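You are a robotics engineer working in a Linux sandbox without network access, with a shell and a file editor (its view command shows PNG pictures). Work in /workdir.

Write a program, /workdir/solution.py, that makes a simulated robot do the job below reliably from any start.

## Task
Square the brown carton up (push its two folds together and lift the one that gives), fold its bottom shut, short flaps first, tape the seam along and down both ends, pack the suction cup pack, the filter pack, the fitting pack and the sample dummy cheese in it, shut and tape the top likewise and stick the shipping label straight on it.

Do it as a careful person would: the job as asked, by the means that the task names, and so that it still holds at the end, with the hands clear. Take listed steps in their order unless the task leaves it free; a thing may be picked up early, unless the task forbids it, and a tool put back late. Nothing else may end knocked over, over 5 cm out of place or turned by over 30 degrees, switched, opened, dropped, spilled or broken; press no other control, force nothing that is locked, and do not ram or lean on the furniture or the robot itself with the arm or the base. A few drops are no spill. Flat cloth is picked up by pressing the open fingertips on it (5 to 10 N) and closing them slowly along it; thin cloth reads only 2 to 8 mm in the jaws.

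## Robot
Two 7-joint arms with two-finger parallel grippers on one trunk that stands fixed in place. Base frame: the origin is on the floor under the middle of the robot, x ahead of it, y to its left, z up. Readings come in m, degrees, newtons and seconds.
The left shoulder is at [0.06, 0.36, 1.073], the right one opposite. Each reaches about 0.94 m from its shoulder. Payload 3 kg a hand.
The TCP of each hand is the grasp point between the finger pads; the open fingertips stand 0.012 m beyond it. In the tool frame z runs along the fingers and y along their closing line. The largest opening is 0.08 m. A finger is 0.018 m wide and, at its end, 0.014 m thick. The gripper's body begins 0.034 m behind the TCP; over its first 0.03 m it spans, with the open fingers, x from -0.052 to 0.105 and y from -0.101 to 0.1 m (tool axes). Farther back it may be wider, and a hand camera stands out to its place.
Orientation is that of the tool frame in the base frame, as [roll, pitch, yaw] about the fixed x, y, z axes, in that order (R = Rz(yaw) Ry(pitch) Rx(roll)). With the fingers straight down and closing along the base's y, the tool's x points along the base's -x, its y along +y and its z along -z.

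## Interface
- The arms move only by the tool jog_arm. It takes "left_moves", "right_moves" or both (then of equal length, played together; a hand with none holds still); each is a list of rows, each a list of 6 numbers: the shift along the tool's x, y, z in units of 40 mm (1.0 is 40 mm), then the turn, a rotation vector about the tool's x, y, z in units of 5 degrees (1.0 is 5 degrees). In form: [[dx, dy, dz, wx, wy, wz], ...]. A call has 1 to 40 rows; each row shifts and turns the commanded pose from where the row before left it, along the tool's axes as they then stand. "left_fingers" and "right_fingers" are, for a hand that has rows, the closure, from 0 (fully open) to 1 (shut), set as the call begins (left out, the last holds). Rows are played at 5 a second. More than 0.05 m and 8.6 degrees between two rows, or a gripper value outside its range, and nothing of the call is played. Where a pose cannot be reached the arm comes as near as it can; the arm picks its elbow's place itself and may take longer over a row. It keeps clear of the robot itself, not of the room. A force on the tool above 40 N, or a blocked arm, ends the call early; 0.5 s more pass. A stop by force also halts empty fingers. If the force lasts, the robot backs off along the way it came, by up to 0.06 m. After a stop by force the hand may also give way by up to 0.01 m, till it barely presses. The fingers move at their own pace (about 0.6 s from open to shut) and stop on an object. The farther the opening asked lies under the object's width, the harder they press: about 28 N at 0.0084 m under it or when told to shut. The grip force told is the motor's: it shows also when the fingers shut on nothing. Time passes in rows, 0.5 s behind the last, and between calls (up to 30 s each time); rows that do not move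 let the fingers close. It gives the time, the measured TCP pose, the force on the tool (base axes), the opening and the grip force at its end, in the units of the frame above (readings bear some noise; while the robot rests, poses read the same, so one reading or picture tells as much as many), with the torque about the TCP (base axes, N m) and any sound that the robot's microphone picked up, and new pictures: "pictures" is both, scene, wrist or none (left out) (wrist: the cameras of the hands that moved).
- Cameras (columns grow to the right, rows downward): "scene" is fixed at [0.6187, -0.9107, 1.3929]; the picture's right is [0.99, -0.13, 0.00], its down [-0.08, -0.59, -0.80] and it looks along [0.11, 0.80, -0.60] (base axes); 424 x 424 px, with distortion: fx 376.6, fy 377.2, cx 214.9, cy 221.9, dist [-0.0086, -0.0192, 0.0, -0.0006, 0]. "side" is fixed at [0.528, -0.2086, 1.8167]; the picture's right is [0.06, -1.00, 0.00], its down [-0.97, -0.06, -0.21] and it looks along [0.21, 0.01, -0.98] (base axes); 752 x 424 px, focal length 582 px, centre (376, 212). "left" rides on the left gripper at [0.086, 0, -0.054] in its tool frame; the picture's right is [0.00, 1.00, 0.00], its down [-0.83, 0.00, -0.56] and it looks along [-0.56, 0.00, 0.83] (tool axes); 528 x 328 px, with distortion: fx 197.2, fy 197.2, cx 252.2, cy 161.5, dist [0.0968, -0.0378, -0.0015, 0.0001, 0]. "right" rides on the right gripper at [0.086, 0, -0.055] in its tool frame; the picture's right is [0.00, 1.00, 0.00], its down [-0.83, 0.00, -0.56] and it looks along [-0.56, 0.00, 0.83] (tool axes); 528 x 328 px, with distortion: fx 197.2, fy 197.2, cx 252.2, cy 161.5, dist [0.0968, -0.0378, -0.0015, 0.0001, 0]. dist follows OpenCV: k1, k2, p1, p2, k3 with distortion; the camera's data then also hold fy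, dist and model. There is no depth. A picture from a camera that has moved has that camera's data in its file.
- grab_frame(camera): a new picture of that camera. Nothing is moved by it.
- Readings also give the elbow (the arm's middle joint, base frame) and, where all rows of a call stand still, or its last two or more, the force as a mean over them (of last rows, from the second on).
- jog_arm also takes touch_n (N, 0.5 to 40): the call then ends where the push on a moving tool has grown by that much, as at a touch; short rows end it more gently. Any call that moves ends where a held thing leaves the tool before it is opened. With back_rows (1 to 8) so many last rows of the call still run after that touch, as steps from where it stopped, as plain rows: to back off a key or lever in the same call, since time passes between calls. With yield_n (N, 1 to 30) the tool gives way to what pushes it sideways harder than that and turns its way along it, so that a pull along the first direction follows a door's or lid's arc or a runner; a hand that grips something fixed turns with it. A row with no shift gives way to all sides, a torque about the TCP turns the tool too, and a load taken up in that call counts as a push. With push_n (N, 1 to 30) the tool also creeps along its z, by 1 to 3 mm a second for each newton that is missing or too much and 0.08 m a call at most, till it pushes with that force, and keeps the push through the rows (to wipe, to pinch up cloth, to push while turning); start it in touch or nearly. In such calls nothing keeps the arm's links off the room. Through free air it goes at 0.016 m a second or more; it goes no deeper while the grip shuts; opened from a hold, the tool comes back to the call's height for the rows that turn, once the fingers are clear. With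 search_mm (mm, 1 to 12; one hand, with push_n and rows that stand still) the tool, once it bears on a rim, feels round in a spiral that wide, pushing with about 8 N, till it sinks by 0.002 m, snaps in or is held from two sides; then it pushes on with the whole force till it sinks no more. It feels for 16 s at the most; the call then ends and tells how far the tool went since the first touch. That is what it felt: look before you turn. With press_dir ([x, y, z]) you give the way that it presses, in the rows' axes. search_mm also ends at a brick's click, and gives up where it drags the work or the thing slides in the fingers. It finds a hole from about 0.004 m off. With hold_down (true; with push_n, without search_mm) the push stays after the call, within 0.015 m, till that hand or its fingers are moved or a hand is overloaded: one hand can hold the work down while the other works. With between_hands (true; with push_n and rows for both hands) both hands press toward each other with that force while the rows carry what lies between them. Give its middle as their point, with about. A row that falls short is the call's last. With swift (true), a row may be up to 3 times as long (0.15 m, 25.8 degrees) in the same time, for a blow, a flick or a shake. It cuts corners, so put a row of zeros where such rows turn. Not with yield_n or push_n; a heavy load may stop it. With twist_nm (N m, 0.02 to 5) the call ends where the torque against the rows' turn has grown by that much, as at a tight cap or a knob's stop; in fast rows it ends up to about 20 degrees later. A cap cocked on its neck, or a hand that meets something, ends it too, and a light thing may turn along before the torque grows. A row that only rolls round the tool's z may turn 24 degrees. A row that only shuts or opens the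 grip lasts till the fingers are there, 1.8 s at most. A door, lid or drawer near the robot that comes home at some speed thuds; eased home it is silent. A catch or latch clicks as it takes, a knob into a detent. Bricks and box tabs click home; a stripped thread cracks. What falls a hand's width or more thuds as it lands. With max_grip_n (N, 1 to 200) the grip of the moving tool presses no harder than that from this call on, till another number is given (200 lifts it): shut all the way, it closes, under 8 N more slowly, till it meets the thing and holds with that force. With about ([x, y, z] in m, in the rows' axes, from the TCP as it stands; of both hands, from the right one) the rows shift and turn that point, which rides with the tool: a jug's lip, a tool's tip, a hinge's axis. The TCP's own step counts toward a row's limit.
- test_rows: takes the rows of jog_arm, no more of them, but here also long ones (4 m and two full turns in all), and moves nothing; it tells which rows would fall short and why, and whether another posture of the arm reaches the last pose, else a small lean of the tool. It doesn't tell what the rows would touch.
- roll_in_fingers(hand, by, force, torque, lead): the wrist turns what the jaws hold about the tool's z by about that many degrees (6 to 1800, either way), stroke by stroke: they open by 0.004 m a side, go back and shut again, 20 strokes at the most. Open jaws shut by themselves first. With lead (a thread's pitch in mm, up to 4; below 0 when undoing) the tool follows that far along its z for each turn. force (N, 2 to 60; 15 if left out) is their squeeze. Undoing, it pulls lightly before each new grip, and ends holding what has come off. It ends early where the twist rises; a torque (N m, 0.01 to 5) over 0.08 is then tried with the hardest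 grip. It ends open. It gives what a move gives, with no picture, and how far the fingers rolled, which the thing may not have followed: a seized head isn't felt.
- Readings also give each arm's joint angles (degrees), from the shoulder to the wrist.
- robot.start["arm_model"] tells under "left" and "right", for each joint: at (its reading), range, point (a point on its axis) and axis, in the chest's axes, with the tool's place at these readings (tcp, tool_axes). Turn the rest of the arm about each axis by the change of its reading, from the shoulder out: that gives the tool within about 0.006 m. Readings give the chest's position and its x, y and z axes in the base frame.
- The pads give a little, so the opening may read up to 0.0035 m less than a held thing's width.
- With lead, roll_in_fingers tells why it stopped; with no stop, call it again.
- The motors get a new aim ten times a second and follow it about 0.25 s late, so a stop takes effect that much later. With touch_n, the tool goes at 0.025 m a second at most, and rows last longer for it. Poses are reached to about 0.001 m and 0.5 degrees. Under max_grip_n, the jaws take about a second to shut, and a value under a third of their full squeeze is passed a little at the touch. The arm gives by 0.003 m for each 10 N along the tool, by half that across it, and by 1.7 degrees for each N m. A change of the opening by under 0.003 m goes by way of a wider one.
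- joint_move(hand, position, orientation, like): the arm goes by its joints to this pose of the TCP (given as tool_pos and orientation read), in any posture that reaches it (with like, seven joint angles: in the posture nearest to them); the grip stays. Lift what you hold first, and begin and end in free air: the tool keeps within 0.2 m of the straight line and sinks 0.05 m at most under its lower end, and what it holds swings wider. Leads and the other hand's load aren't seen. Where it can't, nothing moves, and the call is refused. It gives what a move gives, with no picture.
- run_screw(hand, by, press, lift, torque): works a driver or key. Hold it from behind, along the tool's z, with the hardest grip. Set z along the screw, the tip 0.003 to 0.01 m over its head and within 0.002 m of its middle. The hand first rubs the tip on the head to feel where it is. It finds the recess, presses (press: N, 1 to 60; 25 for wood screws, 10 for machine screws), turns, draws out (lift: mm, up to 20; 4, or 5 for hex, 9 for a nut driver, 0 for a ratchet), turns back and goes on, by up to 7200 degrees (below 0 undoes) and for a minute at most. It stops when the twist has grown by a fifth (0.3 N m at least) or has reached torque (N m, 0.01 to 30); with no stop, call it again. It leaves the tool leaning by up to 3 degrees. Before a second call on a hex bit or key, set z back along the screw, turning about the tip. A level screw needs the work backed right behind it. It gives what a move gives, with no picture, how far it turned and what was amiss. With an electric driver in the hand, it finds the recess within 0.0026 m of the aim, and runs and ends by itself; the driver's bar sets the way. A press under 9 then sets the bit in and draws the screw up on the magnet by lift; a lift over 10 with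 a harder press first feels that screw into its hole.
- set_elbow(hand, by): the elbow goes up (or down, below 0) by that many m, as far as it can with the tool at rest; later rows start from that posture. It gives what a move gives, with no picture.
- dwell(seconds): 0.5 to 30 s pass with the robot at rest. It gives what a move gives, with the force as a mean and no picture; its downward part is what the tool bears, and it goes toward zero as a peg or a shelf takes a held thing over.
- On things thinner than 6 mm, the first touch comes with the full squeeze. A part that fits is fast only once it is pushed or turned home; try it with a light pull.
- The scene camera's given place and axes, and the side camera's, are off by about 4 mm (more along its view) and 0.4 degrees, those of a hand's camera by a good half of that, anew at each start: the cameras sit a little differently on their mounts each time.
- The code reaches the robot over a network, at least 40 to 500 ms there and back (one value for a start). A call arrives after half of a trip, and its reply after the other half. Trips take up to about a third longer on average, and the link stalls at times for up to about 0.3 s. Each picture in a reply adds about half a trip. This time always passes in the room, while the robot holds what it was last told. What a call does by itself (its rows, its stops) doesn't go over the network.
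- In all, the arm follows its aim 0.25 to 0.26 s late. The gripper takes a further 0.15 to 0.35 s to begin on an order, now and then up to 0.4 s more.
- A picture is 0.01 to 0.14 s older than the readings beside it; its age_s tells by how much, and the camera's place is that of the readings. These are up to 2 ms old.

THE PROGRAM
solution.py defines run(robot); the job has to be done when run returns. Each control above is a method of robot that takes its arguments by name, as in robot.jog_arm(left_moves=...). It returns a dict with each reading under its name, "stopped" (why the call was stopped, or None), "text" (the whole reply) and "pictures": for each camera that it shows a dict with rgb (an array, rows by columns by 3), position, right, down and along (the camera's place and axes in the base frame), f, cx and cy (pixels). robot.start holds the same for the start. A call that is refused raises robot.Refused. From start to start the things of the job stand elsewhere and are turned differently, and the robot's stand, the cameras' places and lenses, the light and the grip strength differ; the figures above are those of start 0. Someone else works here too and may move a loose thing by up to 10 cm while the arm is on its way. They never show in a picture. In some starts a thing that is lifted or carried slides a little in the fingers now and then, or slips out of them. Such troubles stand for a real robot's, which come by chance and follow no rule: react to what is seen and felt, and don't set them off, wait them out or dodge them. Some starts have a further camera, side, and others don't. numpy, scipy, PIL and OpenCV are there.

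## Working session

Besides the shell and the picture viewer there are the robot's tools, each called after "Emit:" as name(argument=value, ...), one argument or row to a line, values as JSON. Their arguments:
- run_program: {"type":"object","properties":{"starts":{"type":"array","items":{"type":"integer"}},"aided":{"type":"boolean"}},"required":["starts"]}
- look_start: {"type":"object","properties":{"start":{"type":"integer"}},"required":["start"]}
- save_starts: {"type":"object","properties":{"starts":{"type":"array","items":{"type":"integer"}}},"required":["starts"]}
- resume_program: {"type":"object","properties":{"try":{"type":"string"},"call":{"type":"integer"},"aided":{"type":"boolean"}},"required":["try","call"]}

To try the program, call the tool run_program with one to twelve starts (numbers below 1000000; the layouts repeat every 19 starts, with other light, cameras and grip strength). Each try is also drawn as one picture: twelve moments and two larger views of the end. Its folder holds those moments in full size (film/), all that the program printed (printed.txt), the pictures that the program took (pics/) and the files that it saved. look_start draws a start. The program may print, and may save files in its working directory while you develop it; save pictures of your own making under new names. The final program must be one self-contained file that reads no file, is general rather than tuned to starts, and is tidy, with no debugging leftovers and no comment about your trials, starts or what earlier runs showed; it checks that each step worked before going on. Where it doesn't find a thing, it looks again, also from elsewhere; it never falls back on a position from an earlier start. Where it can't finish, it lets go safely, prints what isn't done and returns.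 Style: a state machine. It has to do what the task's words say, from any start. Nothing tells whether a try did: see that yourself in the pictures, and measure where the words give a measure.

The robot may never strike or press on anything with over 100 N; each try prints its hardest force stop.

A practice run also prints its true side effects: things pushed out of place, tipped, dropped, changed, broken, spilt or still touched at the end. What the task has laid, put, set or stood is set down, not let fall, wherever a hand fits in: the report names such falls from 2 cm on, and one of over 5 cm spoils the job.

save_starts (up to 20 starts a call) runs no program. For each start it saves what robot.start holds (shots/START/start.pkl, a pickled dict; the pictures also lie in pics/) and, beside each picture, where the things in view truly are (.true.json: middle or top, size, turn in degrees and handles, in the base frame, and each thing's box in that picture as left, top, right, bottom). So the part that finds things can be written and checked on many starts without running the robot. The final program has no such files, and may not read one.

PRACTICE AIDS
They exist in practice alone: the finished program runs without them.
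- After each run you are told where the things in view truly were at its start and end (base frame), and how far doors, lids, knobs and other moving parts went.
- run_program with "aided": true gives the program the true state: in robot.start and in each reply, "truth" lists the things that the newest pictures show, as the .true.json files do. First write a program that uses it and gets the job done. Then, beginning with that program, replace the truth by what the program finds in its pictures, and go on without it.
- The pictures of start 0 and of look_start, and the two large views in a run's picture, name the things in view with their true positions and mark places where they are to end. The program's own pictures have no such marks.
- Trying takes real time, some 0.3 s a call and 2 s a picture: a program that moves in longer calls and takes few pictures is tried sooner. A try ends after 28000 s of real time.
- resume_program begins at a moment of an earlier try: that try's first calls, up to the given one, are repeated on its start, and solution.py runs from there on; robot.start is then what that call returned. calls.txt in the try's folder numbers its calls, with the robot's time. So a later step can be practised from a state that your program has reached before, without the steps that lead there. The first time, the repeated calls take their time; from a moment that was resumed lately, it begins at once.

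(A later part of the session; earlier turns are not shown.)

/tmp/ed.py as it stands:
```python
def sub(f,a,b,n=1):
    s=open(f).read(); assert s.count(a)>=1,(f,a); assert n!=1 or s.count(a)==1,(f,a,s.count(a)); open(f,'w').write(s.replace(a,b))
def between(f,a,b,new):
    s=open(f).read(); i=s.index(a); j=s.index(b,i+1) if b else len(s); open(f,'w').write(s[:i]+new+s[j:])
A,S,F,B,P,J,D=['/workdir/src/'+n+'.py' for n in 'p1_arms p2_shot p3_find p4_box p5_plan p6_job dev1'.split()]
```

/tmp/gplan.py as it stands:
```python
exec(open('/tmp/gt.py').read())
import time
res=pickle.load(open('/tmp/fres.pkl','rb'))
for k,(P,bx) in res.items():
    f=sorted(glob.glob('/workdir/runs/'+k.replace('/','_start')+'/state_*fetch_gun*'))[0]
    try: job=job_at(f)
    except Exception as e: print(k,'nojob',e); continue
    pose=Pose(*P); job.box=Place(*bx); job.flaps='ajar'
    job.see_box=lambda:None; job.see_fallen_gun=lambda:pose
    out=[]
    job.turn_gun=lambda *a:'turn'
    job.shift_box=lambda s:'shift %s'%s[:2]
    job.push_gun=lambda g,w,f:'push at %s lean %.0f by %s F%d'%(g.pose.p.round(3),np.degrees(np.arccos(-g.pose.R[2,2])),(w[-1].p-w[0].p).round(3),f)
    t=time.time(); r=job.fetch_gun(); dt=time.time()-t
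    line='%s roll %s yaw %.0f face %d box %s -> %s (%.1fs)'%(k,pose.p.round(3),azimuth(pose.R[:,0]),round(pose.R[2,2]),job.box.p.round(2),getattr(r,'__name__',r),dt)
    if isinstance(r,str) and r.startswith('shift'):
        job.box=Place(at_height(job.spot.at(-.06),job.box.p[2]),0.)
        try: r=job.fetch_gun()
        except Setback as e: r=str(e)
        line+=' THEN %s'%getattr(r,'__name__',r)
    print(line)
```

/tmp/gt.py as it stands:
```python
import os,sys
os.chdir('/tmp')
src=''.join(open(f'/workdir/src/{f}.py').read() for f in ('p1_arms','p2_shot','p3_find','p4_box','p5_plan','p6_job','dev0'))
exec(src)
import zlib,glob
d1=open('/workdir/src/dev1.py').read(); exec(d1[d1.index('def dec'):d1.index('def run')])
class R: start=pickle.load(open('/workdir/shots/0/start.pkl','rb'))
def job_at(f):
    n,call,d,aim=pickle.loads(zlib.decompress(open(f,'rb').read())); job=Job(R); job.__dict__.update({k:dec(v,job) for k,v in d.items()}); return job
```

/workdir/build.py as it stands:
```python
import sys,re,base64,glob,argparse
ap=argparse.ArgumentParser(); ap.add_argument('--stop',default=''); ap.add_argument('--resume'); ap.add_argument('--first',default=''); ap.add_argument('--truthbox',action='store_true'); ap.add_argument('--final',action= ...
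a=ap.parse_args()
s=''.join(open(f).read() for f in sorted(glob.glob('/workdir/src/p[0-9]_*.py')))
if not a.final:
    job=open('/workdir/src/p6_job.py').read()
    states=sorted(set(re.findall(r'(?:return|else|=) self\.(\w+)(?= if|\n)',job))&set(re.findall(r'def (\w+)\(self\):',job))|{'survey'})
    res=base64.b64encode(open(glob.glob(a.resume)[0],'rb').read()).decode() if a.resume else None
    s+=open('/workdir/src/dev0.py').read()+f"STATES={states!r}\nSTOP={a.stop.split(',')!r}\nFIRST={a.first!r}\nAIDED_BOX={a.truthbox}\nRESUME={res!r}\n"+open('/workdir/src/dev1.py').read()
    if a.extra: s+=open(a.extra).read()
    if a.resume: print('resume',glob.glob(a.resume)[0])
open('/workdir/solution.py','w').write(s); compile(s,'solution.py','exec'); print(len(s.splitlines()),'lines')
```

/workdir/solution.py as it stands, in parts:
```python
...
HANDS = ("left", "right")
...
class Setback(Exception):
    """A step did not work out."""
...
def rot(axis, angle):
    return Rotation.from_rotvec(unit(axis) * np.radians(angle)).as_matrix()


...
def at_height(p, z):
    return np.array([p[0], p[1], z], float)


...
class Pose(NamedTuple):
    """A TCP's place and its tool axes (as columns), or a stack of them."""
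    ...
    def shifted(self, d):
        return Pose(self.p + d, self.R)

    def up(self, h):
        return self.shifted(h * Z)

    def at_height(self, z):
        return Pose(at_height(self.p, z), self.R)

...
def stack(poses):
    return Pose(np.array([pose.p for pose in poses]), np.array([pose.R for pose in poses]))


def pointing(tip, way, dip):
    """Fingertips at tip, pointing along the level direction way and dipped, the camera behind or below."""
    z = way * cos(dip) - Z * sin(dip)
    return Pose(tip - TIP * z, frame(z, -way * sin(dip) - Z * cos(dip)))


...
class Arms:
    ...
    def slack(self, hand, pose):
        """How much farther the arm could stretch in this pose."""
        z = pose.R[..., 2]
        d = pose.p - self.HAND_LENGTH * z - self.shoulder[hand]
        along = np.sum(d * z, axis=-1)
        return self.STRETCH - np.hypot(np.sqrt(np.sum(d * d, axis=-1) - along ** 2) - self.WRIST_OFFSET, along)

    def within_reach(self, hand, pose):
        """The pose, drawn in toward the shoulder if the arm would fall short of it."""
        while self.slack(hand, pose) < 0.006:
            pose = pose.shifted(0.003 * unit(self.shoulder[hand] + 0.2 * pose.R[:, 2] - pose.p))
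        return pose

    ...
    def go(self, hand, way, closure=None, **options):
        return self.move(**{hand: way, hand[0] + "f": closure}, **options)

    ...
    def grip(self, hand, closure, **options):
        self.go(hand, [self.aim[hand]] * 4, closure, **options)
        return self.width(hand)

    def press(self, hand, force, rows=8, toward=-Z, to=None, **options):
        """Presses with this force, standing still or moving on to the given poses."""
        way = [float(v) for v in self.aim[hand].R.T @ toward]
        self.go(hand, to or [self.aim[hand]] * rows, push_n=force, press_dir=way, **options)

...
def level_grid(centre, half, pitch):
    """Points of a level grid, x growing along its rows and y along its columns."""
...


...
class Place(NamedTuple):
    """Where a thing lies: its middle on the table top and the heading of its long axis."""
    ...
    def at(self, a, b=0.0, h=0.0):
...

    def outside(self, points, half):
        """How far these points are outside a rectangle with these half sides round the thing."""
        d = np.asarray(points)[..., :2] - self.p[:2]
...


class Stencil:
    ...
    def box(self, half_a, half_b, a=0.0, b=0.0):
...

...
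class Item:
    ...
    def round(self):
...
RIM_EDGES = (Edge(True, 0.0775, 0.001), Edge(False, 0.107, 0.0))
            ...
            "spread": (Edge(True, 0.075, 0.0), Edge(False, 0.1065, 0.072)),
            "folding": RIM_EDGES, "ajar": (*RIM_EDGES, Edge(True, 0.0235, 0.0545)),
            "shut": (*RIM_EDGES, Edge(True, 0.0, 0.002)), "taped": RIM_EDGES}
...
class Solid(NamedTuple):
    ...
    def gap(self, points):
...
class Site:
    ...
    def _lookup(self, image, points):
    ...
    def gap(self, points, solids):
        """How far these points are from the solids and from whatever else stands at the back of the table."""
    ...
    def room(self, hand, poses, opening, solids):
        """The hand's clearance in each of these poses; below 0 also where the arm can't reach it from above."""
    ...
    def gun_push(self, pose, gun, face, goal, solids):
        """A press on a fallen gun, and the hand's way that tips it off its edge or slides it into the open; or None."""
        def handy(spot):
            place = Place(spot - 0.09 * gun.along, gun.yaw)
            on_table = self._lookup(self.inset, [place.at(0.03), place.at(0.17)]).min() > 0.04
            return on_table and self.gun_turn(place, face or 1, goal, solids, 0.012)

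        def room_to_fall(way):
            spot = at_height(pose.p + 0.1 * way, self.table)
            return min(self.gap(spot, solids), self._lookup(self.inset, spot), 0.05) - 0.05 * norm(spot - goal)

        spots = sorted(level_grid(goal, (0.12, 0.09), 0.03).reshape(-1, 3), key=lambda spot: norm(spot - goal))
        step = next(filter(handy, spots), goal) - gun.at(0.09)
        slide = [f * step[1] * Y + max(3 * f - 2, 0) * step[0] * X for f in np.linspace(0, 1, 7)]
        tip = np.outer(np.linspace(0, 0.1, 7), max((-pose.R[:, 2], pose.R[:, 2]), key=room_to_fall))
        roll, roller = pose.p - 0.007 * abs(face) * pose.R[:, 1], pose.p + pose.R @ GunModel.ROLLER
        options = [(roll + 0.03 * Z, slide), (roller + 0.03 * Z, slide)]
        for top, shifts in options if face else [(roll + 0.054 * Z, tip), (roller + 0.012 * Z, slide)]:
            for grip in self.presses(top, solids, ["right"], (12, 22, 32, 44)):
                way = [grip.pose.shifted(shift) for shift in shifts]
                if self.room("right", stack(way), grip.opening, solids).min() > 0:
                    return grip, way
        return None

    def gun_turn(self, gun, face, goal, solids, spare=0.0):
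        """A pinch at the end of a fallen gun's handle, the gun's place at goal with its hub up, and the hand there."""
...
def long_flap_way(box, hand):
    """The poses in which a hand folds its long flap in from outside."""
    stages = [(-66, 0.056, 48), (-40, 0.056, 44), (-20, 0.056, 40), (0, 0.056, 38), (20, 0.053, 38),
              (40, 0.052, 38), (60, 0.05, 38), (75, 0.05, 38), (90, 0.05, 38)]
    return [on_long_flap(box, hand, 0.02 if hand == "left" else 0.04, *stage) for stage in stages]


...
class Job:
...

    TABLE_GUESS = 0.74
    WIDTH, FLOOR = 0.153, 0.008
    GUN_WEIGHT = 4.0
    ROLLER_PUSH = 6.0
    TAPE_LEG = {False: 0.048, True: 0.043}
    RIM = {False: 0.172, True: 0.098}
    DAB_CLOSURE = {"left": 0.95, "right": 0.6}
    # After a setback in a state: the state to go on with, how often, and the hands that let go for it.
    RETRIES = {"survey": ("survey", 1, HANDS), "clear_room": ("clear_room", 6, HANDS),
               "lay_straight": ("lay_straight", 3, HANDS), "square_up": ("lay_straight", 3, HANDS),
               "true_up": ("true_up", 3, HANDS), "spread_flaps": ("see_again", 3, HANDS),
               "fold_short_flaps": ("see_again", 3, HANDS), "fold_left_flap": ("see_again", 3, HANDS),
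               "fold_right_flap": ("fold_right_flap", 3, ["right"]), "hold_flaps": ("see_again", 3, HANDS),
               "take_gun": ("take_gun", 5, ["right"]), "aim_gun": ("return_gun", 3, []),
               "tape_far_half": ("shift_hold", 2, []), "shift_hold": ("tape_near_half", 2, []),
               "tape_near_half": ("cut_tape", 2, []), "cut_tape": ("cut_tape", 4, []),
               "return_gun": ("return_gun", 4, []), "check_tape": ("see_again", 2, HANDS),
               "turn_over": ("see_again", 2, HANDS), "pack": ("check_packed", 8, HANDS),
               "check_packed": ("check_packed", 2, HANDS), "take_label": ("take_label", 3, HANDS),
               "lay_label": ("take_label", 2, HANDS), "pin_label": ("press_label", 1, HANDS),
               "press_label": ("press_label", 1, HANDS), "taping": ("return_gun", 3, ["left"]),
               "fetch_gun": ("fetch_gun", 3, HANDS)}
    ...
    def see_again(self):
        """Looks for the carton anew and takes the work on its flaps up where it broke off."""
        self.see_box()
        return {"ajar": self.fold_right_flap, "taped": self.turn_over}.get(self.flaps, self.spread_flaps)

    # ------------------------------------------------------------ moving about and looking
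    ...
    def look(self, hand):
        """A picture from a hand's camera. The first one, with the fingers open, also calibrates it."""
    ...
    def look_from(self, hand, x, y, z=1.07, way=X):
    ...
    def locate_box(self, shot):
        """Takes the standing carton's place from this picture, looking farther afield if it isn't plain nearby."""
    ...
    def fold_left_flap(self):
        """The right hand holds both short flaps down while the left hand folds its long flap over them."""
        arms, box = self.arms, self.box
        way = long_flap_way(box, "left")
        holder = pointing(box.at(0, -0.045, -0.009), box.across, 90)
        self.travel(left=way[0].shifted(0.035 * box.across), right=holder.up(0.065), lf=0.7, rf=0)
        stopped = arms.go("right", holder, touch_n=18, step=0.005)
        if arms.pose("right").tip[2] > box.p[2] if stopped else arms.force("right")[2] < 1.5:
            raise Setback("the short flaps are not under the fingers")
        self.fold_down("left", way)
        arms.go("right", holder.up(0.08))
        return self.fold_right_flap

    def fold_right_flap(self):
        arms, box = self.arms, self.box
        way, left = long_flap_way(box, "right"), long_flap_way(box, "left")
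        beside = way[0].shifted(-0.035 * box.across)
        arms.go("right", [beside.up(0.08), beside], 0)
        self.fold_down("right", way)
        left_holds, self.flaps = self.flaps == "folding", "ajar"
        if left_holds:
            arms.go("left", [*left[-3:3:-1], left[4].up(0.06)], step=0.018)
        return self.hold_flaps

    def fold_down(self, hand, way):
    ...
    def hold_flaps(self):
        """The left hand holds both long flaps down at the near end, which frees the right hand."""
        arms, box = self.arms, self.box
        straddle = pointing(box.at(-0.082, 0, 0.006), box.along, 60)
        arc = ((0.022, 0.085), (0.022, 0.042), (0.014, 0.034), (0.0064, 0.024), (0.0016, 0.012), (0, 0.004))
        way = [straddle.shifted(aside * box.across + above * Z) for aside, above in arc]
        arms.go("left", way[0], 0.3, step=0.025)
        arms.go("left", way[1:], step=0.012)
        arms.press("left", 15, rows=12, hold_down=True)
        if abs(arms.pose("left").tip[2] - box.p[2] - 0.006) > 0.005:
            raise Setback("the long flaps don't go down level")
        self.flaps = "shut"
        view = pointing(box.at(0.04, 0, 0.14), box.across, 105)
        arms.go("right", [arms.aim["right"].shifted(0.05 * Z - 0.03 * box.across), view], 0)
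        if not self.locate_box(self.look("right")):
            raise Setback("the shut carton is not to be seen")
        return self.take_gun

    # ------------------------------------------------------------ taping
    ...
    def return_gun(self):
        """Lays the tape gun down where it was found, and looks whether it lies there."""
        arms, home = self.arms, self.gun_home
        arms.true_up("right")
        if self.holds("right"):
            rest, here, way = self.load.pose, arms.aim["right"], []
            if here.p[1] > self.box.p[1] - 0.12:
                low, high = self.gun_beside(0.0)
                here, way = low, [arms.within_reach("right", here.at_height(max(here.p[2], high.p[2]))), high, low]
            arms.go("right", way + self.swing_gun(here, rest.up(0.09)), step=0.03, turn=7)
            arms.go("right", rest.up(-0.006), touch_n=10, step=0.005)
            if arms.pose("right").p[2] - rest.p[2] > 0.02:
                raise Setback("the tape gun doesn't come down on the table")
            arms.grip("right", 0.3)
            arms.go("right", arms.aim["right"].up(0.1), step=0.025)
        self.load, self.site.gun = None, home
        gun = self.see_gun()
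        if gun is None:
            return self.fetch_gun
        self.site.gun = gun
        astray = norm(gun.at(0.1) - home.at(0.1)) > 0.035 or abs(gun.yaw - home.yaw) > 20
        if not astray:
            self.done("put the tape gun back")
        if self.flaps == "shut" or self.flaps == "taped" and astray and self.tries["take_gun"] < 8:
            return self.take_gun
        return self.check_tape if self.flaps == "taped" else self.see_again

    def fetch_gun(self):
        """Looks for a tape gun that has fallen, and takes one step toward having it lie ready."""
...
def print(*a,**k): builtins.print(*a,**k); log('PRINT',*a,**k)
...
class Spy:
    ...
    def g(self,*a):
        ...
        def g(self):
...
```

```bash
cd /workdir && cp -r src src_bak_0750 && cat > /tmp/e1.py <<'EOF'
exec(open('/tmp/ed.py').read())
sub(J,'''    """The poses in which a hand folds its long flap in from outside."""
    stages = [(-66, 0.056, 48), (-40, 0.056, 44), (-20, 0.056, 40), (0, 0.056, 38), (20, 0.053, 38),
              (40, 0.052, 38), (60, 0.05, 38), (75, 0.05, 38), (90, 0.05, 38)]
''','''    """The poses in which a hand folds its long flap in. It slides toward the hinge, which holds the carton down."""
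    stages = [(-66, 0.058, 48), (-40, 0.066, 44), (-20, 0.0605, 40), (0, 0.055, 38), (20, 0.051, 38),
              (40, 0.049, 38), (60, 0.048, 38), (75, 0.048, 38), (90, 0.048, 38)]
''')
sub(J,'''        self.fold_down("left", way)
        arms.go("right", holder.up(0.08))
''','''        self.flaps = "half shut"
        self.fold_down("left", way)
        arms.go("right", holder.up(0.08))
        arms.press("left", 12, hold_down=True)
''')
sub(J,'left_holds, self.flaps = self.flaps == "folding", "ajar"','left_holds, self.flaps = self.flaps == "half shut", "ajar"')
sub(J,'''        return {"ajar": self.fold_right_flap, "taped": self.turn_over}.get(self.flaps, self.spread_flaps)
''','''        states = {"half shut": self.fold_left_flap, "ajar": self.fold_right_flap, "taped": self.turn_over}
        return states.get(self.flaps, self.spread_flaps)
''')
sub(B,'''            "folding": RIM_EDGES, "ajar"''','''            "folding": RIM_EDGES, "half shut": RIM_EDGES, "ajar"''')
sub(J,'''    # After a setback in a state: the state to go on with, how often, and the hands that let go for it.
''','''    # After a setback in a state: the state to go on with, how often, and the hands that let go for it, last first.
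''')
sub(J,'''"fold_left_flap": ("see_again", 3, HANDS),
''','''"fold_left_flap": ("see_again", 3, HANDS[::-1]),
''')
sub(J,'''               "take_gun": ("take_gun", 5, ["right"]),''','''               "see_seam": ("see_again", 3, HANDS),
               "take_gun": ("take_gun", 5, ["right"]),''')
sub(J,'''        view = pointing(box.at(0.04, 0, 0.14), box.across, 105)
        arms.go("right", [arms.aim["right"].shifted(0.05 * Z - 0.03 * box.across), view], 0)
        if not self.locate_box(self.look("right")):
            raise Setback("the shut carton is not to be seen")
        return self.take_gun
''','''        arms.go("right", arms.aim["right"].shifted(0.05 * Z - 0.03 * box.across), 0)
        return self.see_seam

    def see_seam(self):
        """Looks where the shut carton stands, and that the left hand holds it astride the seam."""
        if not self.locate_box(self.look_from("right", *self.box.at(0.04, 0, 0.14), self.box.across)):
            raise Setback("the shut carton is not to be seen")
        offset = self.arms.pose("left").tip - self.box.at(-0.082)
        if abs(offset @ self.box.across) > 0.018 or abs(offset @ self.box.along) > 0.022:
            raise Setback("the carton has moved under the left hand")
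        return self.take_gun
''')
sub(J,'''        if self.flaps == "shut" or self.flaps == "taped" and astray and self.tries["take_gun"] < 8:
            return self.take_gun
        return self.check_tape if self.flaps == "taped" else self.see_again
''','''        if self.flaps != "taped":
            return self.see_seam if self.flaps == "shut" else self.see_again
        return self.take_gun if astray and self.tries["take_gun"] < 8 else self.check_tape
''')
sub(P,'''            on_table = self._lookup(self.inset, [place.at(0.03), place.at(0.17)]).min() > 0.04
            return on_table and self.gun_turn(place, face or 1, goal, solids, 0.012)
''','''            on_table = self._lookup(self.inset, [place.at(0.03), place.at(0.128)]).min() > 0.04
            in_reach = self.arms.slack("right", pointing(place.at(-0.02, 0, 0.05), place.along, 90)) > -0.02
            return on_table and in_reach and self.gun_turn(place, face or 1, goal, solids, 0.008)
''')
sub(P,'''level_grid(goal, (0.12, 0.09), 0.03)''','''level_grid(goal, (0.12, 0.09), 0.015)''')
sub(P,'''                way = [grip.pose.shifted(shift) for shift in shifts]
                if self.room("right", stack(way), grip.opening, solids).min() > 0:
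                    return grip, way
''','''                way = [grip.pose.shifted(shift) for shift in shifts]
                forearm = self.gap(self.arms.forearm("right", stack(way)), solids).min()
                if forearm > 0.055 and self.room("right", stack(way), grip.opening, solids).min() > 0:
                    return grip, way
''')
sub(A,'''    def within_reach(self, hand, pose):''','''    def forearm(self, hand, poses):
        """Points from the wrist toward the shoulder, above which the forearm lies."""
        wrists = poses.p - self.HAND_LENGTH * poses.R[..., 2]
        return np.linspace(wrists, 0.6 * wrists + 0.4 * self.shoulder[hand], 6)

    def within_reach(self, hand, pose):''')
EOF
python3 - < /tmp/e1.py && python3 build.py && grep -n "^STATES" solution.py && python3 - < /tmp/gplan.py 2>&1 | cut -c1-190; cat > /tmp/g3.py <<'EOF'
exec(open('/tmp/gt.py').read())
import time
for s,roll,yaw,face in ((99,(0.701,-0.556,.77),-158,-1),(100,(0.694,-0.542,.77),-161,-1),(99,(0.701,-0.556,.767),-178,1),(99,(0.701,-0.556,.767),160,1),(99,(0.701,-0.556,.767),160,-1),(94,(0.971,-0.082,.767),-153,1),(97,(0.957,-0.064,.767),-127,1)):
    f=sorted(glob.glob(f'/workdir/runs/064_start{s}/state_*fetch_gun*'))[0]
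    job=job_at(f); pose=Pose(np.array(roll),rot(Z,yaw)@rot(X,0 if face>0 else 180)); job.flaps='ajar'
    job.see_box=lambda:None; job.see_fallen_gun=lambda:pose
    job.turn_gun=lambda *a:'turn'
    job.shift_box=lambda s:'shift %s'%s[:2]
    def push(g,w,f):
        global pose
        pose=pose.shifted(w[-1].p-w[0].p); return 'push at %s lean %.0f by %s F%d'%(g.pose.p.round(3),np.degrees(np.arccos(-g.pose.R[2,2])),(w[-1].p-w[0].p).round(3),f)
    job.push_gun=push
    for i in range(2):
        t=time.time()
        try: r=job.fetch_gun()
        except Setback as e: r=str(e)
        print(s,yaw,face,getattr(r,'__name__',r),'%.1fs'%(time.time()-t))
        if isinstance(r,str) and r.startswith('shift'): job.box=Place(at_height(job.spot.at(-.06),job.box.p[2]),0.)
EOF
python3 - < /tmp/g3.py
```

```text
2426 lines
2308:STATES=['aim_gun', 'check_label', 'check_packed', 'check_tape', 'clear_room', 'cut_tape', 'fetch_gun', 'fold_left_flap', 'fold_right_flap', 'fold_short_flaps', 'hold_flaps', 'lay_label', 'lay_straight', 'pack', 'pin_label', 'press_label', 'return_gun', 'see_again', 'see_seam', 'shift_hold', 'spread_flaps', 'square_up', 'stand_up', 'survey', 'take_gun', 'take_label', 'tape_far_half', 'tape_near_half', 'true_up', 'turn_over']
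056/100 roll [ 1.09  -0.215  0.856] yaw 140 face 0 box [ 0.69 -0.2   0.91] -> shift [ 0.635 -0.21 ] (0.3s) THEN the right hand can't get at the fallen tape gun
056/101 roll [ 0.822 -0.374  0.883] yaw -114 face 0 box [ 0.66 -0.25  0.91] -> push at [ 0.826 -0.374  0.951] lean 22 by [ 0.092 -0.04   0.   ] F6 (0.5s)
056/102 roll [ 0.731 -0.356  0.794] yaw -180 face 0 box [ 0.69 -0.19  0.91] -> push at [ 0.731 -0.356  0.86 ] lean 0 by [ 0.  -0.1  0. ] F6 (0.2s)
056/91 roll [ 0.869 -0.254  0.794] yaw -134 face 0 box [ 0.69 -0.18  0.91] -> push at [ 0.814 -0.298  0.915] lean 12 by [-0.177 -0.318  0.   ] F6 (0.4s)
056/93 roll [ 0.863 -0.384  0.77 ] yaw -107 face -1 box [ 0.68 -0.2   0.91] -> push at [ 0.875 -0.39   0.813] lean 12 by [-0.18  -0.208  0.   ] F10 (0.2s)
056/94 roll [ 0.79 -0.34  0.77] yaw 13 face -1 box [ 0.68 -0.21  0.91] -> push at [ 0.788 -0.332  0.814] lean 32 by [-0.027 -0.244  0.   ] F10 (0.3s)
056/96 roll [ 0.824 -0.403  0.77 ] yaw -112 face -1 box [ 0.68 -0.2   0.91] -> push at [ 0.837 -0.405  0.813] lean 12 by [-0.159 -0.198  0.   ] F10 (0.6s)
056/97 roll [ 0.851 -0.49   0.77 ] yaw -155 face -1 box [ 0.68 -0.16  0.91] -> push at [ 0.852 -0.512  0.815] lean 12 by [-0.221 -0.021  0.   ] F10 (1.9s)
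056/98 roll [ 0.886 -0.276  0.77 ] yaw -117 face -1 box [ 0.68 -0.25  0.91] -> push at [ 0.902 -0.269  0.816] lean 22 by [-0.207 -0.359  0.   ] F10 (0.2s)
056/99 roll [ 1.039 -0.277  0.77 ] yaw -99 face -1 box [ 0.68 -0.21  0.91] -> shift [ 0.635 -0.21 ] (0.3s) THEN the right hand can't get at the fallen tape gun
057/100 roll [ 0.675 -0.445  0.77 ] yaw -147 face -1 box [ 0.7  -0.2   0.91] -> push at [ 0.679 -0.451  0.811] lean 0 by [-0.032 -0.117  0.   ] F10 (1.9s)
057/102 roll [ 0.856 -0.299  0.767] yaw -115 face 1 box [ 0.69 -0.21  0.91] -> push at [ 0.757 -0.371  0.809] lean 0 by [-0.127 -0.314  0.   ] F10 (0.4s)
057/91 roll [ 0.715 -0.33   0.794] yaw -9 face 0 box [ 0.68 -0.21  0.91] -> push at [ 0.715 -0.329  0.863] lean 32 by [-0.016 -0.099  0.   ] F6 (0.2s)
057/93 roll [ 0.722 -0.324  0.794] yaw -5 face 0 box [ 0.68 -0.21  0.91] -> push at [ 0.722 -0.326  0.863] lean 44 by [-0.008 -0.1    0.   ] F6 (0.2s)
057/94 roll [ 0.789 -0.402  0.77 ] yaw -137 face -1 box [ 0.68 -0.2   0.91] -> push at [ 0.794 -0.407  0.812] lean 0 by [-0.131 -0.168  0.   ] F10 (0.4s)
057/95 roll [ 0.597 -0.467  0.77 ] yaw 154 face -1 box [ 0.68 -0.18  0.91] -> turn (0.0s)
057/96 roll [ 0.934 -0.059  0.767] yaw -148 face 1 box [ 0.69 -0.21  0.91] -> shift [ 0.635 -0.21 ] (2.1s) THEN the right hand can't get at the fallen tape gun
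057/97 roll [ 0.883 -0.08   0.767] yaw 123 face 1 box [ 0.68 -0.21  0.91] -> shift [ 0.635 -0.21 ] (0.3s) THEN push at [ 0.896 -0.085  0.816] lean 32 by [-0.207 -0.473  0.   ] F10
057/98 roll [ 0.882 -0.505  0.767] yaw 88 face 1 box [ 0.68 -0.2   0.91] -> push at [ 0.893 -0.508  0.811] lean 22 by [-0.188 -0.018  0.   ] F10 (0.2s)
057/99 roll [ 0.747 -0.422  0.77 ] yaw -136 face -1 box [ 0.69 -0.2   0.91] -> push at [ 0.752 -0.427  0.811] lean 0 by [-0.083 -0.146  0.   ] F10 (0.9s)
058/103 roll [ 0.822 -0.326  0.77 ] yaw 42 face -1 box [ 0.68 -0.2   0.91] -> push at [ 0.818 -0.321  0.811] lean 0 by [-0.056 -0.231  0.   ] F10 (0.2s)
058/114 roll [ 0.953 -0.196  0.794] yaw -170 face 0 box [ 0.68 -0.21  0.91] -> shift [ 0.635 -0.21 ] (3.4s) THEN push at [ 0.833 -0.219  0.834] lean 0 by [-0.326 -0.377  0.   ] F6
063/119 roll [ 0.781 -0.337  0.795] yaw -158 face 0 box [ 0.69 -0.21  0.91] -> push at [ 0.781 -0.336  0.864] lean 32 by [ 0.038 -0.092  0.   ] F6 (2.5s)
99 -158 -1 push at [ 0.704 -0.562  0.812] lean 0 by [-0.081 -0.003  0.   ] F10 3.4s
99 -158 -1 turn 0.0s
100 -161 -1 push at [ 0.696 -0.549  0.812] lean 0 by [-0.079 -0.012  0.   ] F10 2.8s
100 -161 -1 turn 0.0s
99 -178 1 turn 0.0s
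99 -178 1 turn 0.0s
99 160 1 push at [ 0.703 -0.549  0.809] lean 0 by [-0.021 -0.027  0.   ] F10 0.2s
99 160 1 turn 0.0s
99 160 -1 turn 0.0s
99 160 -1 turn 0.0s
94 -153 1 shift [ 0.635 -0.21 ] 1.1s
94 -153 1 push at [ 0.854 -0.068  0.814] lean 22 by [-0.318 -0.529  0.   ] F10 1.2s
97 -127 1 shift [ 0.635 -0.21 ] 0.2s
97 -127 1 push at [ 0.85  -0.104  0.814] lean 22 by [-0.238 -0.553  0.   ] F10 0.3s
```

```bash
cd /workdir && cat /tmp/fin.py | cut -c1-200; rm -f v/a.png; R=063 python3 - < /tmp/fin.py
```

```text
exec(open('/workdir/vt.py').read())
R=os.environ['R']; ims=[]
for d in sorted(glob.glob(f'/workdir/runs/{R}_start*'),key=lambda s:int(s.split('start')[1])):
    fs=sorted(glob.glob(d+'/shot_*.pkl')); meta=[(f,pickle.load(open(f,'rb'))) for f in fs]
    row=[]
    for st in ('check_tape','check_tape_top'):
        sh=[f for f,p in meta if p.get('extra',{}).get('state')==st][-3:]
        if len(sh)<3: row+= [np.zeros((100,300,3))]; continue
        part=[]
        S=load(sh[1]); box=Place(*S.extra['box'])
        S0=load(sh[0]); top=S0.sample(S0.colour,np.array([[box.at(a,b,.002) for a in np.arange(-.11,.11,.0015)] for b in np.arange(.075,-.075,-.0015)]))
        ends=[]
        for f,end in zip(sh[1:],(-1,1)):
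            S=load(f); ends.append(S.sample(S.colour,np.array([[box.at(end*.108,b,-h) for h in np.arange(0,.1,.0015)[::end]] for b in np.arange(.075,-.075,-.0015)])))
        row.append(np.hstack([ends[0],top,ends[1],np.zeros((len(top),6,3))]))
    sh=[f for f,p in meta if p.get('extra',{}).get('state')=='check_label_top']
    if sh:
        S=load(sh[-1]); box=Place(*S.extra['box']); row.append(S.sample(S.colour,np.array([[box.at(a,b,.002) for a in np.arange(-.12,.12,.0015)] for b in np.arange(.075,-.075,-.0015)])))
    h=max(r.shape[0] for r in row); im=np.ascontiguousarray(np.hstack([np.pad(r,((0,h-r.shape[0]),(0,0),(0,0))) for r in row]).clip(0,255).astype(np.uint8))
    cv2.putText(im,d.split('start')[1],(2,14),0,.5,(255,255,255),1); ims.append(np.pad(im,((0,4),(0,10),(0,0))))
save(ims,2)
(624, 1488, 3)
```

View /workdir/v/a.png

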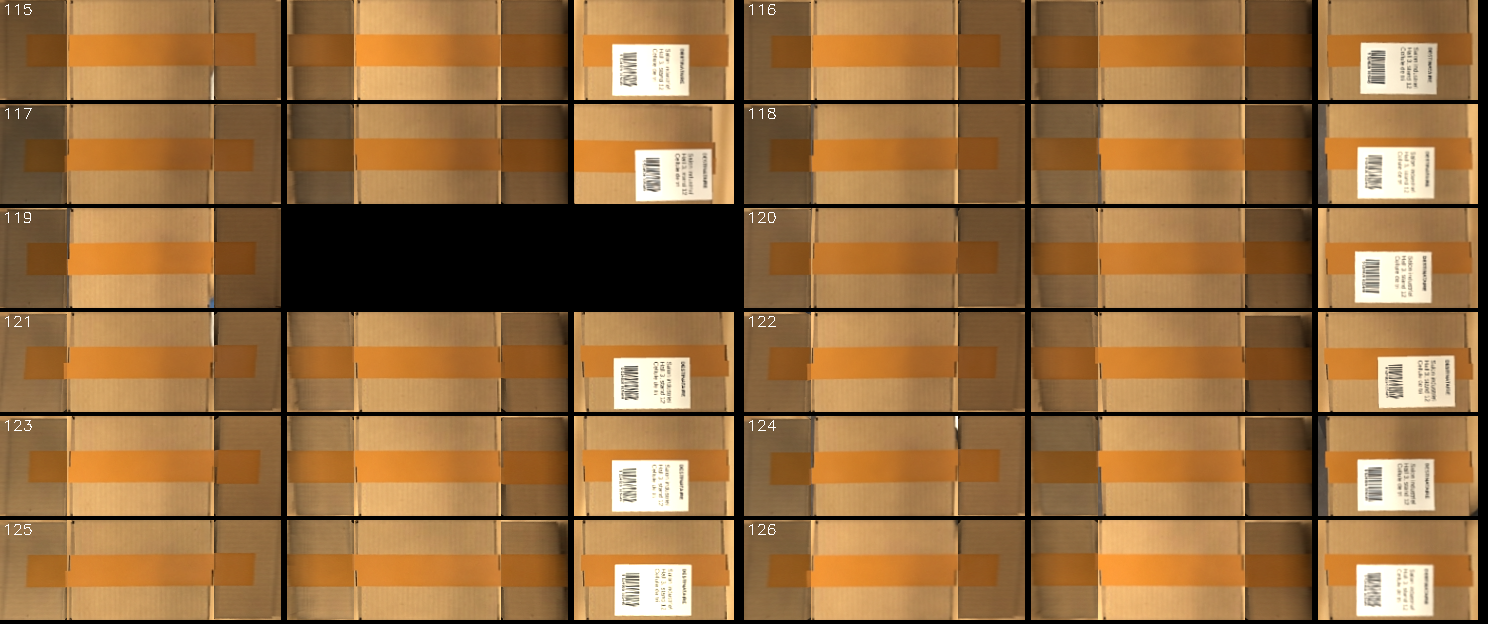

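```bash
cd /workdir
python3 build.py && grep -c "injected" solution.py; grep -n "^STOP=" solution.py
```

```text
2426 lines
0
2309:STOP=['']
```

Emit:
run_program(
  starts=[127,128,129,130,131,132,133,134,135,136,137,138],
)

```text
start 127: the program ran to its end; ended at 1062 s after 378 calls; force stops 0; side effects: none; picture: runs/065_start127/film.png
truly, at the start (base frame, m): brown carton middle [0.671, -0.153, 0.742], turned -91.0 degrees; suction cup pack middle [0.651, 0.006, 0.758], turned 170.0 degrees; brown carton inside top [0.629, -0.152, 0.818], turned -91.0 degrees; filter pack middle [0.663, 0.101, 0.76], turned 3.0 degrees; fitting pack middle [0.707, 0.178, 0.754], turned -33.0 degrees; sample dummy cheese middle [0.82, 0.076, 0.758], turned 52.0 degrees; shipping label middle [0.898, 0.204, 0.815], turned -73.0 degrees; brown carton back bottom flap middle [0.581, -0.301, 0.751], turned to 0.0 degrees (shut 90.0, open 0.0); brown carton back wall middle [0.667, -0.303, 0.751], turned to 178.0 degrees (shut 90.0, open 0.0); brown carton back top flap middle [0.754, -0.305, 0.751], turned to 0.0 degrees (shut 90.0, open 0.0); brown carton front bottom flap middle [0.585, -0.151, 0.742], turned to 0.0 degrees (shut 90.0, open 0.0); brown carton left bottom flap middle [0.589, -0.121, 0.748], turned to 0.0 degrees (shut 90.0, open 0.0); brown carton left wall middle [0.672, -0.123, 0.748], turned to 2.0 degrees (shut 90.0, open 0.0); brown carton front top flap middle [0.757, -0.155, 0.742], turned to 0.0 degrees (shut 90.0, open 0.0); brown carton left top flap middle [0.754, -0.125, 0.748], turned to 0.0 degrees (shut 90.0, open 0.0); blue tape gun middle [0.836, -0.548, 0.769], turned -4.0 degrees
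truly, at the end (base frame, m): brown carton middle [0.698, -0.29, 0.79], turned 179.0 degrees; suction cup pack middle [0.743, -0.211, 0.765], turned 179.0 degrees; brown carton inside top [0.699, -0.213, 0.748], turned 179.0 degrees; filter pack middle [0.656, -0.211, 0.767], turned 180.0 degrees; fitting pack middle [0.652, -0.211, 0.801], turned -1.0 degrees; sample dummy cheese middle [0.733, -0.21, 0.801], turned 90.0 degrees; shipping label middle [0.689, -0.246, 0.84], turned -92.0 degrees; blue tape gun middle [0.834, -0.551, 0.769], turned -5.0 degrees; label feeder middle [0.923, 0.212, 0.777], turned -73.0 degrees; brown carton front top flap middle [0.699, -0.251, 0.838], turned to 90.1 degrees (shut 90.0, open 0.0); small round dummy cheese middle [0.718, -0.882, 0.771], turned -69.0 degrees; brown carton back top flap middle [0.694, -0.174, 0.838], turned to 90.0 degrees (shut 90.0, open 0.0); brown carton back wall middle [0.695, -0.136, 0.79], turned to 92.3 degrees (shut 90.0, open 0.0); small round dummy cheese middle [0.801, -0.882, 0.771], turned 153.0 degrees
truly, parts that move: brown carton back bottom flap turns from 90 (shut) to 0 (open) degrees: 0 at the start, -108.3 to 90.3 on the way, 90 at the end; brown carton back wall turns from 90 (shut) to 0 (open) degrees: 178 at the start, 46.8 to 178 on the way, 92.3 at the end; brown carton back top flap turns from 90 (shut) to 0 (open) degrees: 0 at the start, -107.4 to 90.3 on the way, 90 at the end; brown carton front bottom flap turns from 90 (shut) to 0 (open) degrees: 0 at the start, -111.8 to 90.3 on the way, 90 at the end; brown carton left bottom flap turns from 90 (shut) to 0 (open) degrees: 0 at the start, -5 to 109.3 on the way, 89.7 at the end; brown carton left wall turns from 90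 (shut) to 0 (open) degrees: 2 at the start, 2 to 133.2 on the way, 87.7 at the end; brown carton front top flap turns from 90 (shut) to 0 (open) degrees: 0 at the start, -111 to 90.3 on the way, 90.1 at the end; brown carton left top flap turns from 90 (shut) to 0 (open) degrees: 0 at the start, 0 to 96.3 on the way, 89.7 at the end
The job is done.

start 128: the program ran to its end; ended at 144 s after 48 calls; force stops 0; side effects: none; picture: runs/065_start128/film.png
truly, at the start (base frame, m): brown carton middle [0.771, -0.292, 0.742], turned -80.0 degrees; suction cup pack middle [0.607, 0.098, 0.758], turned 118.0 degrees; brown carton inside top [0.73, -0.299, 0.818], turned -80.0 degrees; filter pack middle [0.666, -0.034, 0.76], turned 58.0 degrees; fitting pack middle [0.809, -0.08, 0.754], turned -12.0 degrees; sample dummy cheese middle [0.725, 0.051, 0.758], turned 159.0 degrees; shipping label middle [0.916, 0.072, 0.815], turned -99.0 degrees; brown carton left bottom flap middle [0.685, -0.277, 0.748], turned to 0.0 degrees (shut 90.0, open 0.0); brown carton front bottom flap middle [0.686, -0.307, 0.742], turned to 0.0 degrees (shut 90.0, open 0.0); brown carton left wall middle [0.766, -0.262, 0.748], turned to 2.0 degrees (shut 90.0, open 0.0); brown carton back bottom flap middle [0.713, -0.455, 0.751], turned to 0.0 degrees (shut 90.0, open 0.0)
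truly, at the end (base frame, m): brown carton middle [0.772, -0.292, 0.742], turned -80.0 degrees; suction cup pack middle [0.607, 0.098, 0.758], turned 118.0 degrees; brown carton inside top [0.73, -0.299, 0.818], turned -80.0 degrees; filter pack middle [0.625, 0.01, 0.76], turned 111.0 degrees; fitting pack middle [0.904, -0.079, 0.754], turned -13.0 degrees; sample dummy cheese middle [0.725, 0.051, 0.758], turned 159.0 degrees; shipping label middle [0.916, 0.072, 0.815], turned -99.0 degrees; brown carton back bottom flap middle [0.713, -0.455, 0.751], turned to 0.0 degrees (shut 90.0, open 0.0); blue tape gun middle [0.858, -0.646, 0.769], turned -9.0 degrees; brown carton back wall middle [0.798, -0.439, 0.751], turned to 178.0 degrees (shut 90.0, open 0.0); label feeder middle [0.942, 0.068, 0.777], turned -99.0 degrees; brown carton back top flap middle [0.883, -0.424, 0.751], turned to 0.0 degrees (shut 90.0, open 0.0)
truly, parts that move: brown carton left bottom flap turns from 90 (shut) to 0 (open) degrees: 0 at the start, 0 to 0 on the way, 0 at the end; brown carton front bottom flap turns from 90 (shut) to 0 (open) degrees: 0 at the start, 0 to 0 on the way, 0 at the end; brown carton left wall turns from 90 (shut) to 0 (open) degrees: 2 at the start, 2 to 2 on the way, 2 at the end; brown carton back bottom flap turns from 90 (shut) to 0 (open) degrees: 0 at the start, 0 to 0 on the way, 0 at the end; brown carton back wall turns from 90 (shut) to 0 (open) degrees: 178 at the start, 178 to 178 on the way, 178 at the end; brown carton back top flap turns from 90 (shut) to 0 (open) degrees: 0 at the start, 0 to 0 on the way, 0 at the end; brown carton left top flap turns from 90 (shut) to 0 (open) degrees: 0 at the start, 0 to 0 on the way, 0 at the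 end; brown carton front top flap turns from 90 (shut) to 0 (open) degrees: 0 at the start, 0 to 0 on the way, 0 at the end
clear_room: the left hand's jaws read 0.000 m instead of 0.044 m
clear_room: the fitting pack can't be moved out of the way
clear_room: the fitting pack can't be moved out of the way
clear_room: the fitting pack can't be moved out of the way
clear_room: the fitting pack can't be moved out of the way
clear_room: the fitting pack can't be moved out of the way
clear_room: the fitting pack can't be moved out of the way
Not done: square the carton up; shut and tape its bottom; pack the suction cup pack; pack the filter pack; pack the fitting pack; pack the sample dummy cheese; shut and tape its top; stick the label on

start 129: the program ran to its end; ended at 1370 s after 500 calls; force stops 0; side effects: none; picture: runs/065_start129/film.png
truly, at the start (base frame, m): brown carton middle [0.764, -0.224, 0.742], turned -88.0 degrees; suction cup pack middle [0.646, -0.058, 0.758], turned 93.0 degrees; brown carton inside top [0.722, -0.226, 0.818], turned -88.0 degrees; filter pack middle [0.608, 0.171, 0.76], turned -109.0 degrees; fitting pack middle [0.691, 0.106, 0.754], turned -179.0 degrees; sample dummy cheese middle [0.827, 0.176, 0.758], turned -112.0 degrees; shipping label middle [0.902, 0.055, 0.815], turned -105.0 degrees; brown carton front bottom flap middle [0.677, -0.228, 0.742], turned to 0.0 degrees (shut 90.0, open 0.0); brown carton back bottom flap middle [0.683, -0.378, 0.751], turned to 0.0 degrees (shut 90.0, open 0.0); brown carton left bottom flap middle [0.68, -0.198, 0.748], turned to 0.0 degrees (shut 90.0, open 0.0); brown carton right bottom flap middle [0.689, -0.408, 0.744], turned to -0.0 degrees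 (shut 90.0, open 0.0); brown carton back wall middle [0.77, -0.374, 0.751], turned to 178.0 degrees (shut 90.0, open 0.0); brown carton left wall middle [0.762, -0.194, 0.748], turned to 2.0 degrees (shut 90.0, open 0.0); brown carton right wall middle [0.771, -0.405, 0.744], turned to 2.0 degrees (shut 90.0, open 0.0); brown carton left top flap middle [0.845, -0.191, 0.748], turned to 0.0 degrees (shut 90.0, open 0.0); brown carton front top flap middle [0.85, -0.221, 0.742], turned to 0.0 degrees (shut 90.0, open 0.0)
truly, at the end (base frame, m): brown carton middle [0.684, -0.283, 0.79], turned 179.0 degrees; suction cup pack middle [0.731, -0.208, 0.765], turned 180.0 degrees; brown carton inside top [0.686, -0.206, 0.748], turned 179.0 degrees; filter pack middle [0.643, -0.203, 0.767], turned 0.0 degrees; fitting pack middle [0.641, -0.203, 0.801], turned -1.0 degrees; sample dummy cheese middle [0.719, -0.207, 0.801], turned -148.0 degrees; shipping label middle [0.678, -0.237, 0.84], turned -90.0 degrees; blue tape gun middle [0.797, -0.562, 0.769], turned -2.0 degrees; brown carton back top flap middle [0.68, -0.167, 0.838], turned to 90.0 degrees (shut 90.0, open 0.0); label feeder middle [0.927, 0.048, 0.777], turned -105.0 degrees; brown carton back wall middle [0.681, -0.129, 0.79], turned to 92.5 degrees (shut 90.0, open 0.0); brown carton front top flap middle [0.685, -0.244, 0.838], turned to 90.1 degrees (shut 90.0, open 0.0)
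truly, parts that move: brown carton front bottom flap turns from 90 (shut) to 0 (open) degrees: 0 at the start, -110.5 to 90.3 on the way, 90 at the end; brown carton back bottom flap turns from 90 (shut) to 0 (open) degrees: 0 at the start, -106.3 to 90.3 on the way, 90 at the end; brown carton left bottom flap turns from 90 (shut) to 0 (open) degrees: 0 at the start, -5.1 to 107.8 on the way, 89.7 at the end; brown carton right bottom flap turns from 90 (shut) to 0 (open) degrees: -0 at the start, -2.2 to 109 on the way, 89.7 at the end; brown carton back wall turns from 90 (shut) to 0 (open) degrees: 178 at the start, 45 to 178 on the way, 92.5 at the end; brown carton left wall turns from 90 (shut) to 0 (open) degrees: 2 at the start, 2 to 135 on the way, 87.5 at the end; brown carton right wall turns from 90 (shut) to 0 (open) degrees: 2 at the start, 2 to 135 on the way, 87.5 at the end; brown carton left top flap turns from 90 (shut) to 0 (open) degrees: 0 at the start, 0 to 96.9 on the way, 89.8 at the end
clear_room: stopped in row 4 (left hand): the held thing left the tool; the commanded pose is now the measured one
clear_room: stopped in row 6 (left hand): the held thing left the tool; the commanded pose is now the measured one
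pack: the right hand's jaws read 0.000 m instead of 0.044 m
aim_gun: stopped in row 15 (right hand): the held thing left the tool; the commanded pose is now the measured one
The job is done.

start 130: the program ran to its end; ended at 997 s after 424 calls; force stops 0; side effects: none; picture: runs/065_start130/film.png
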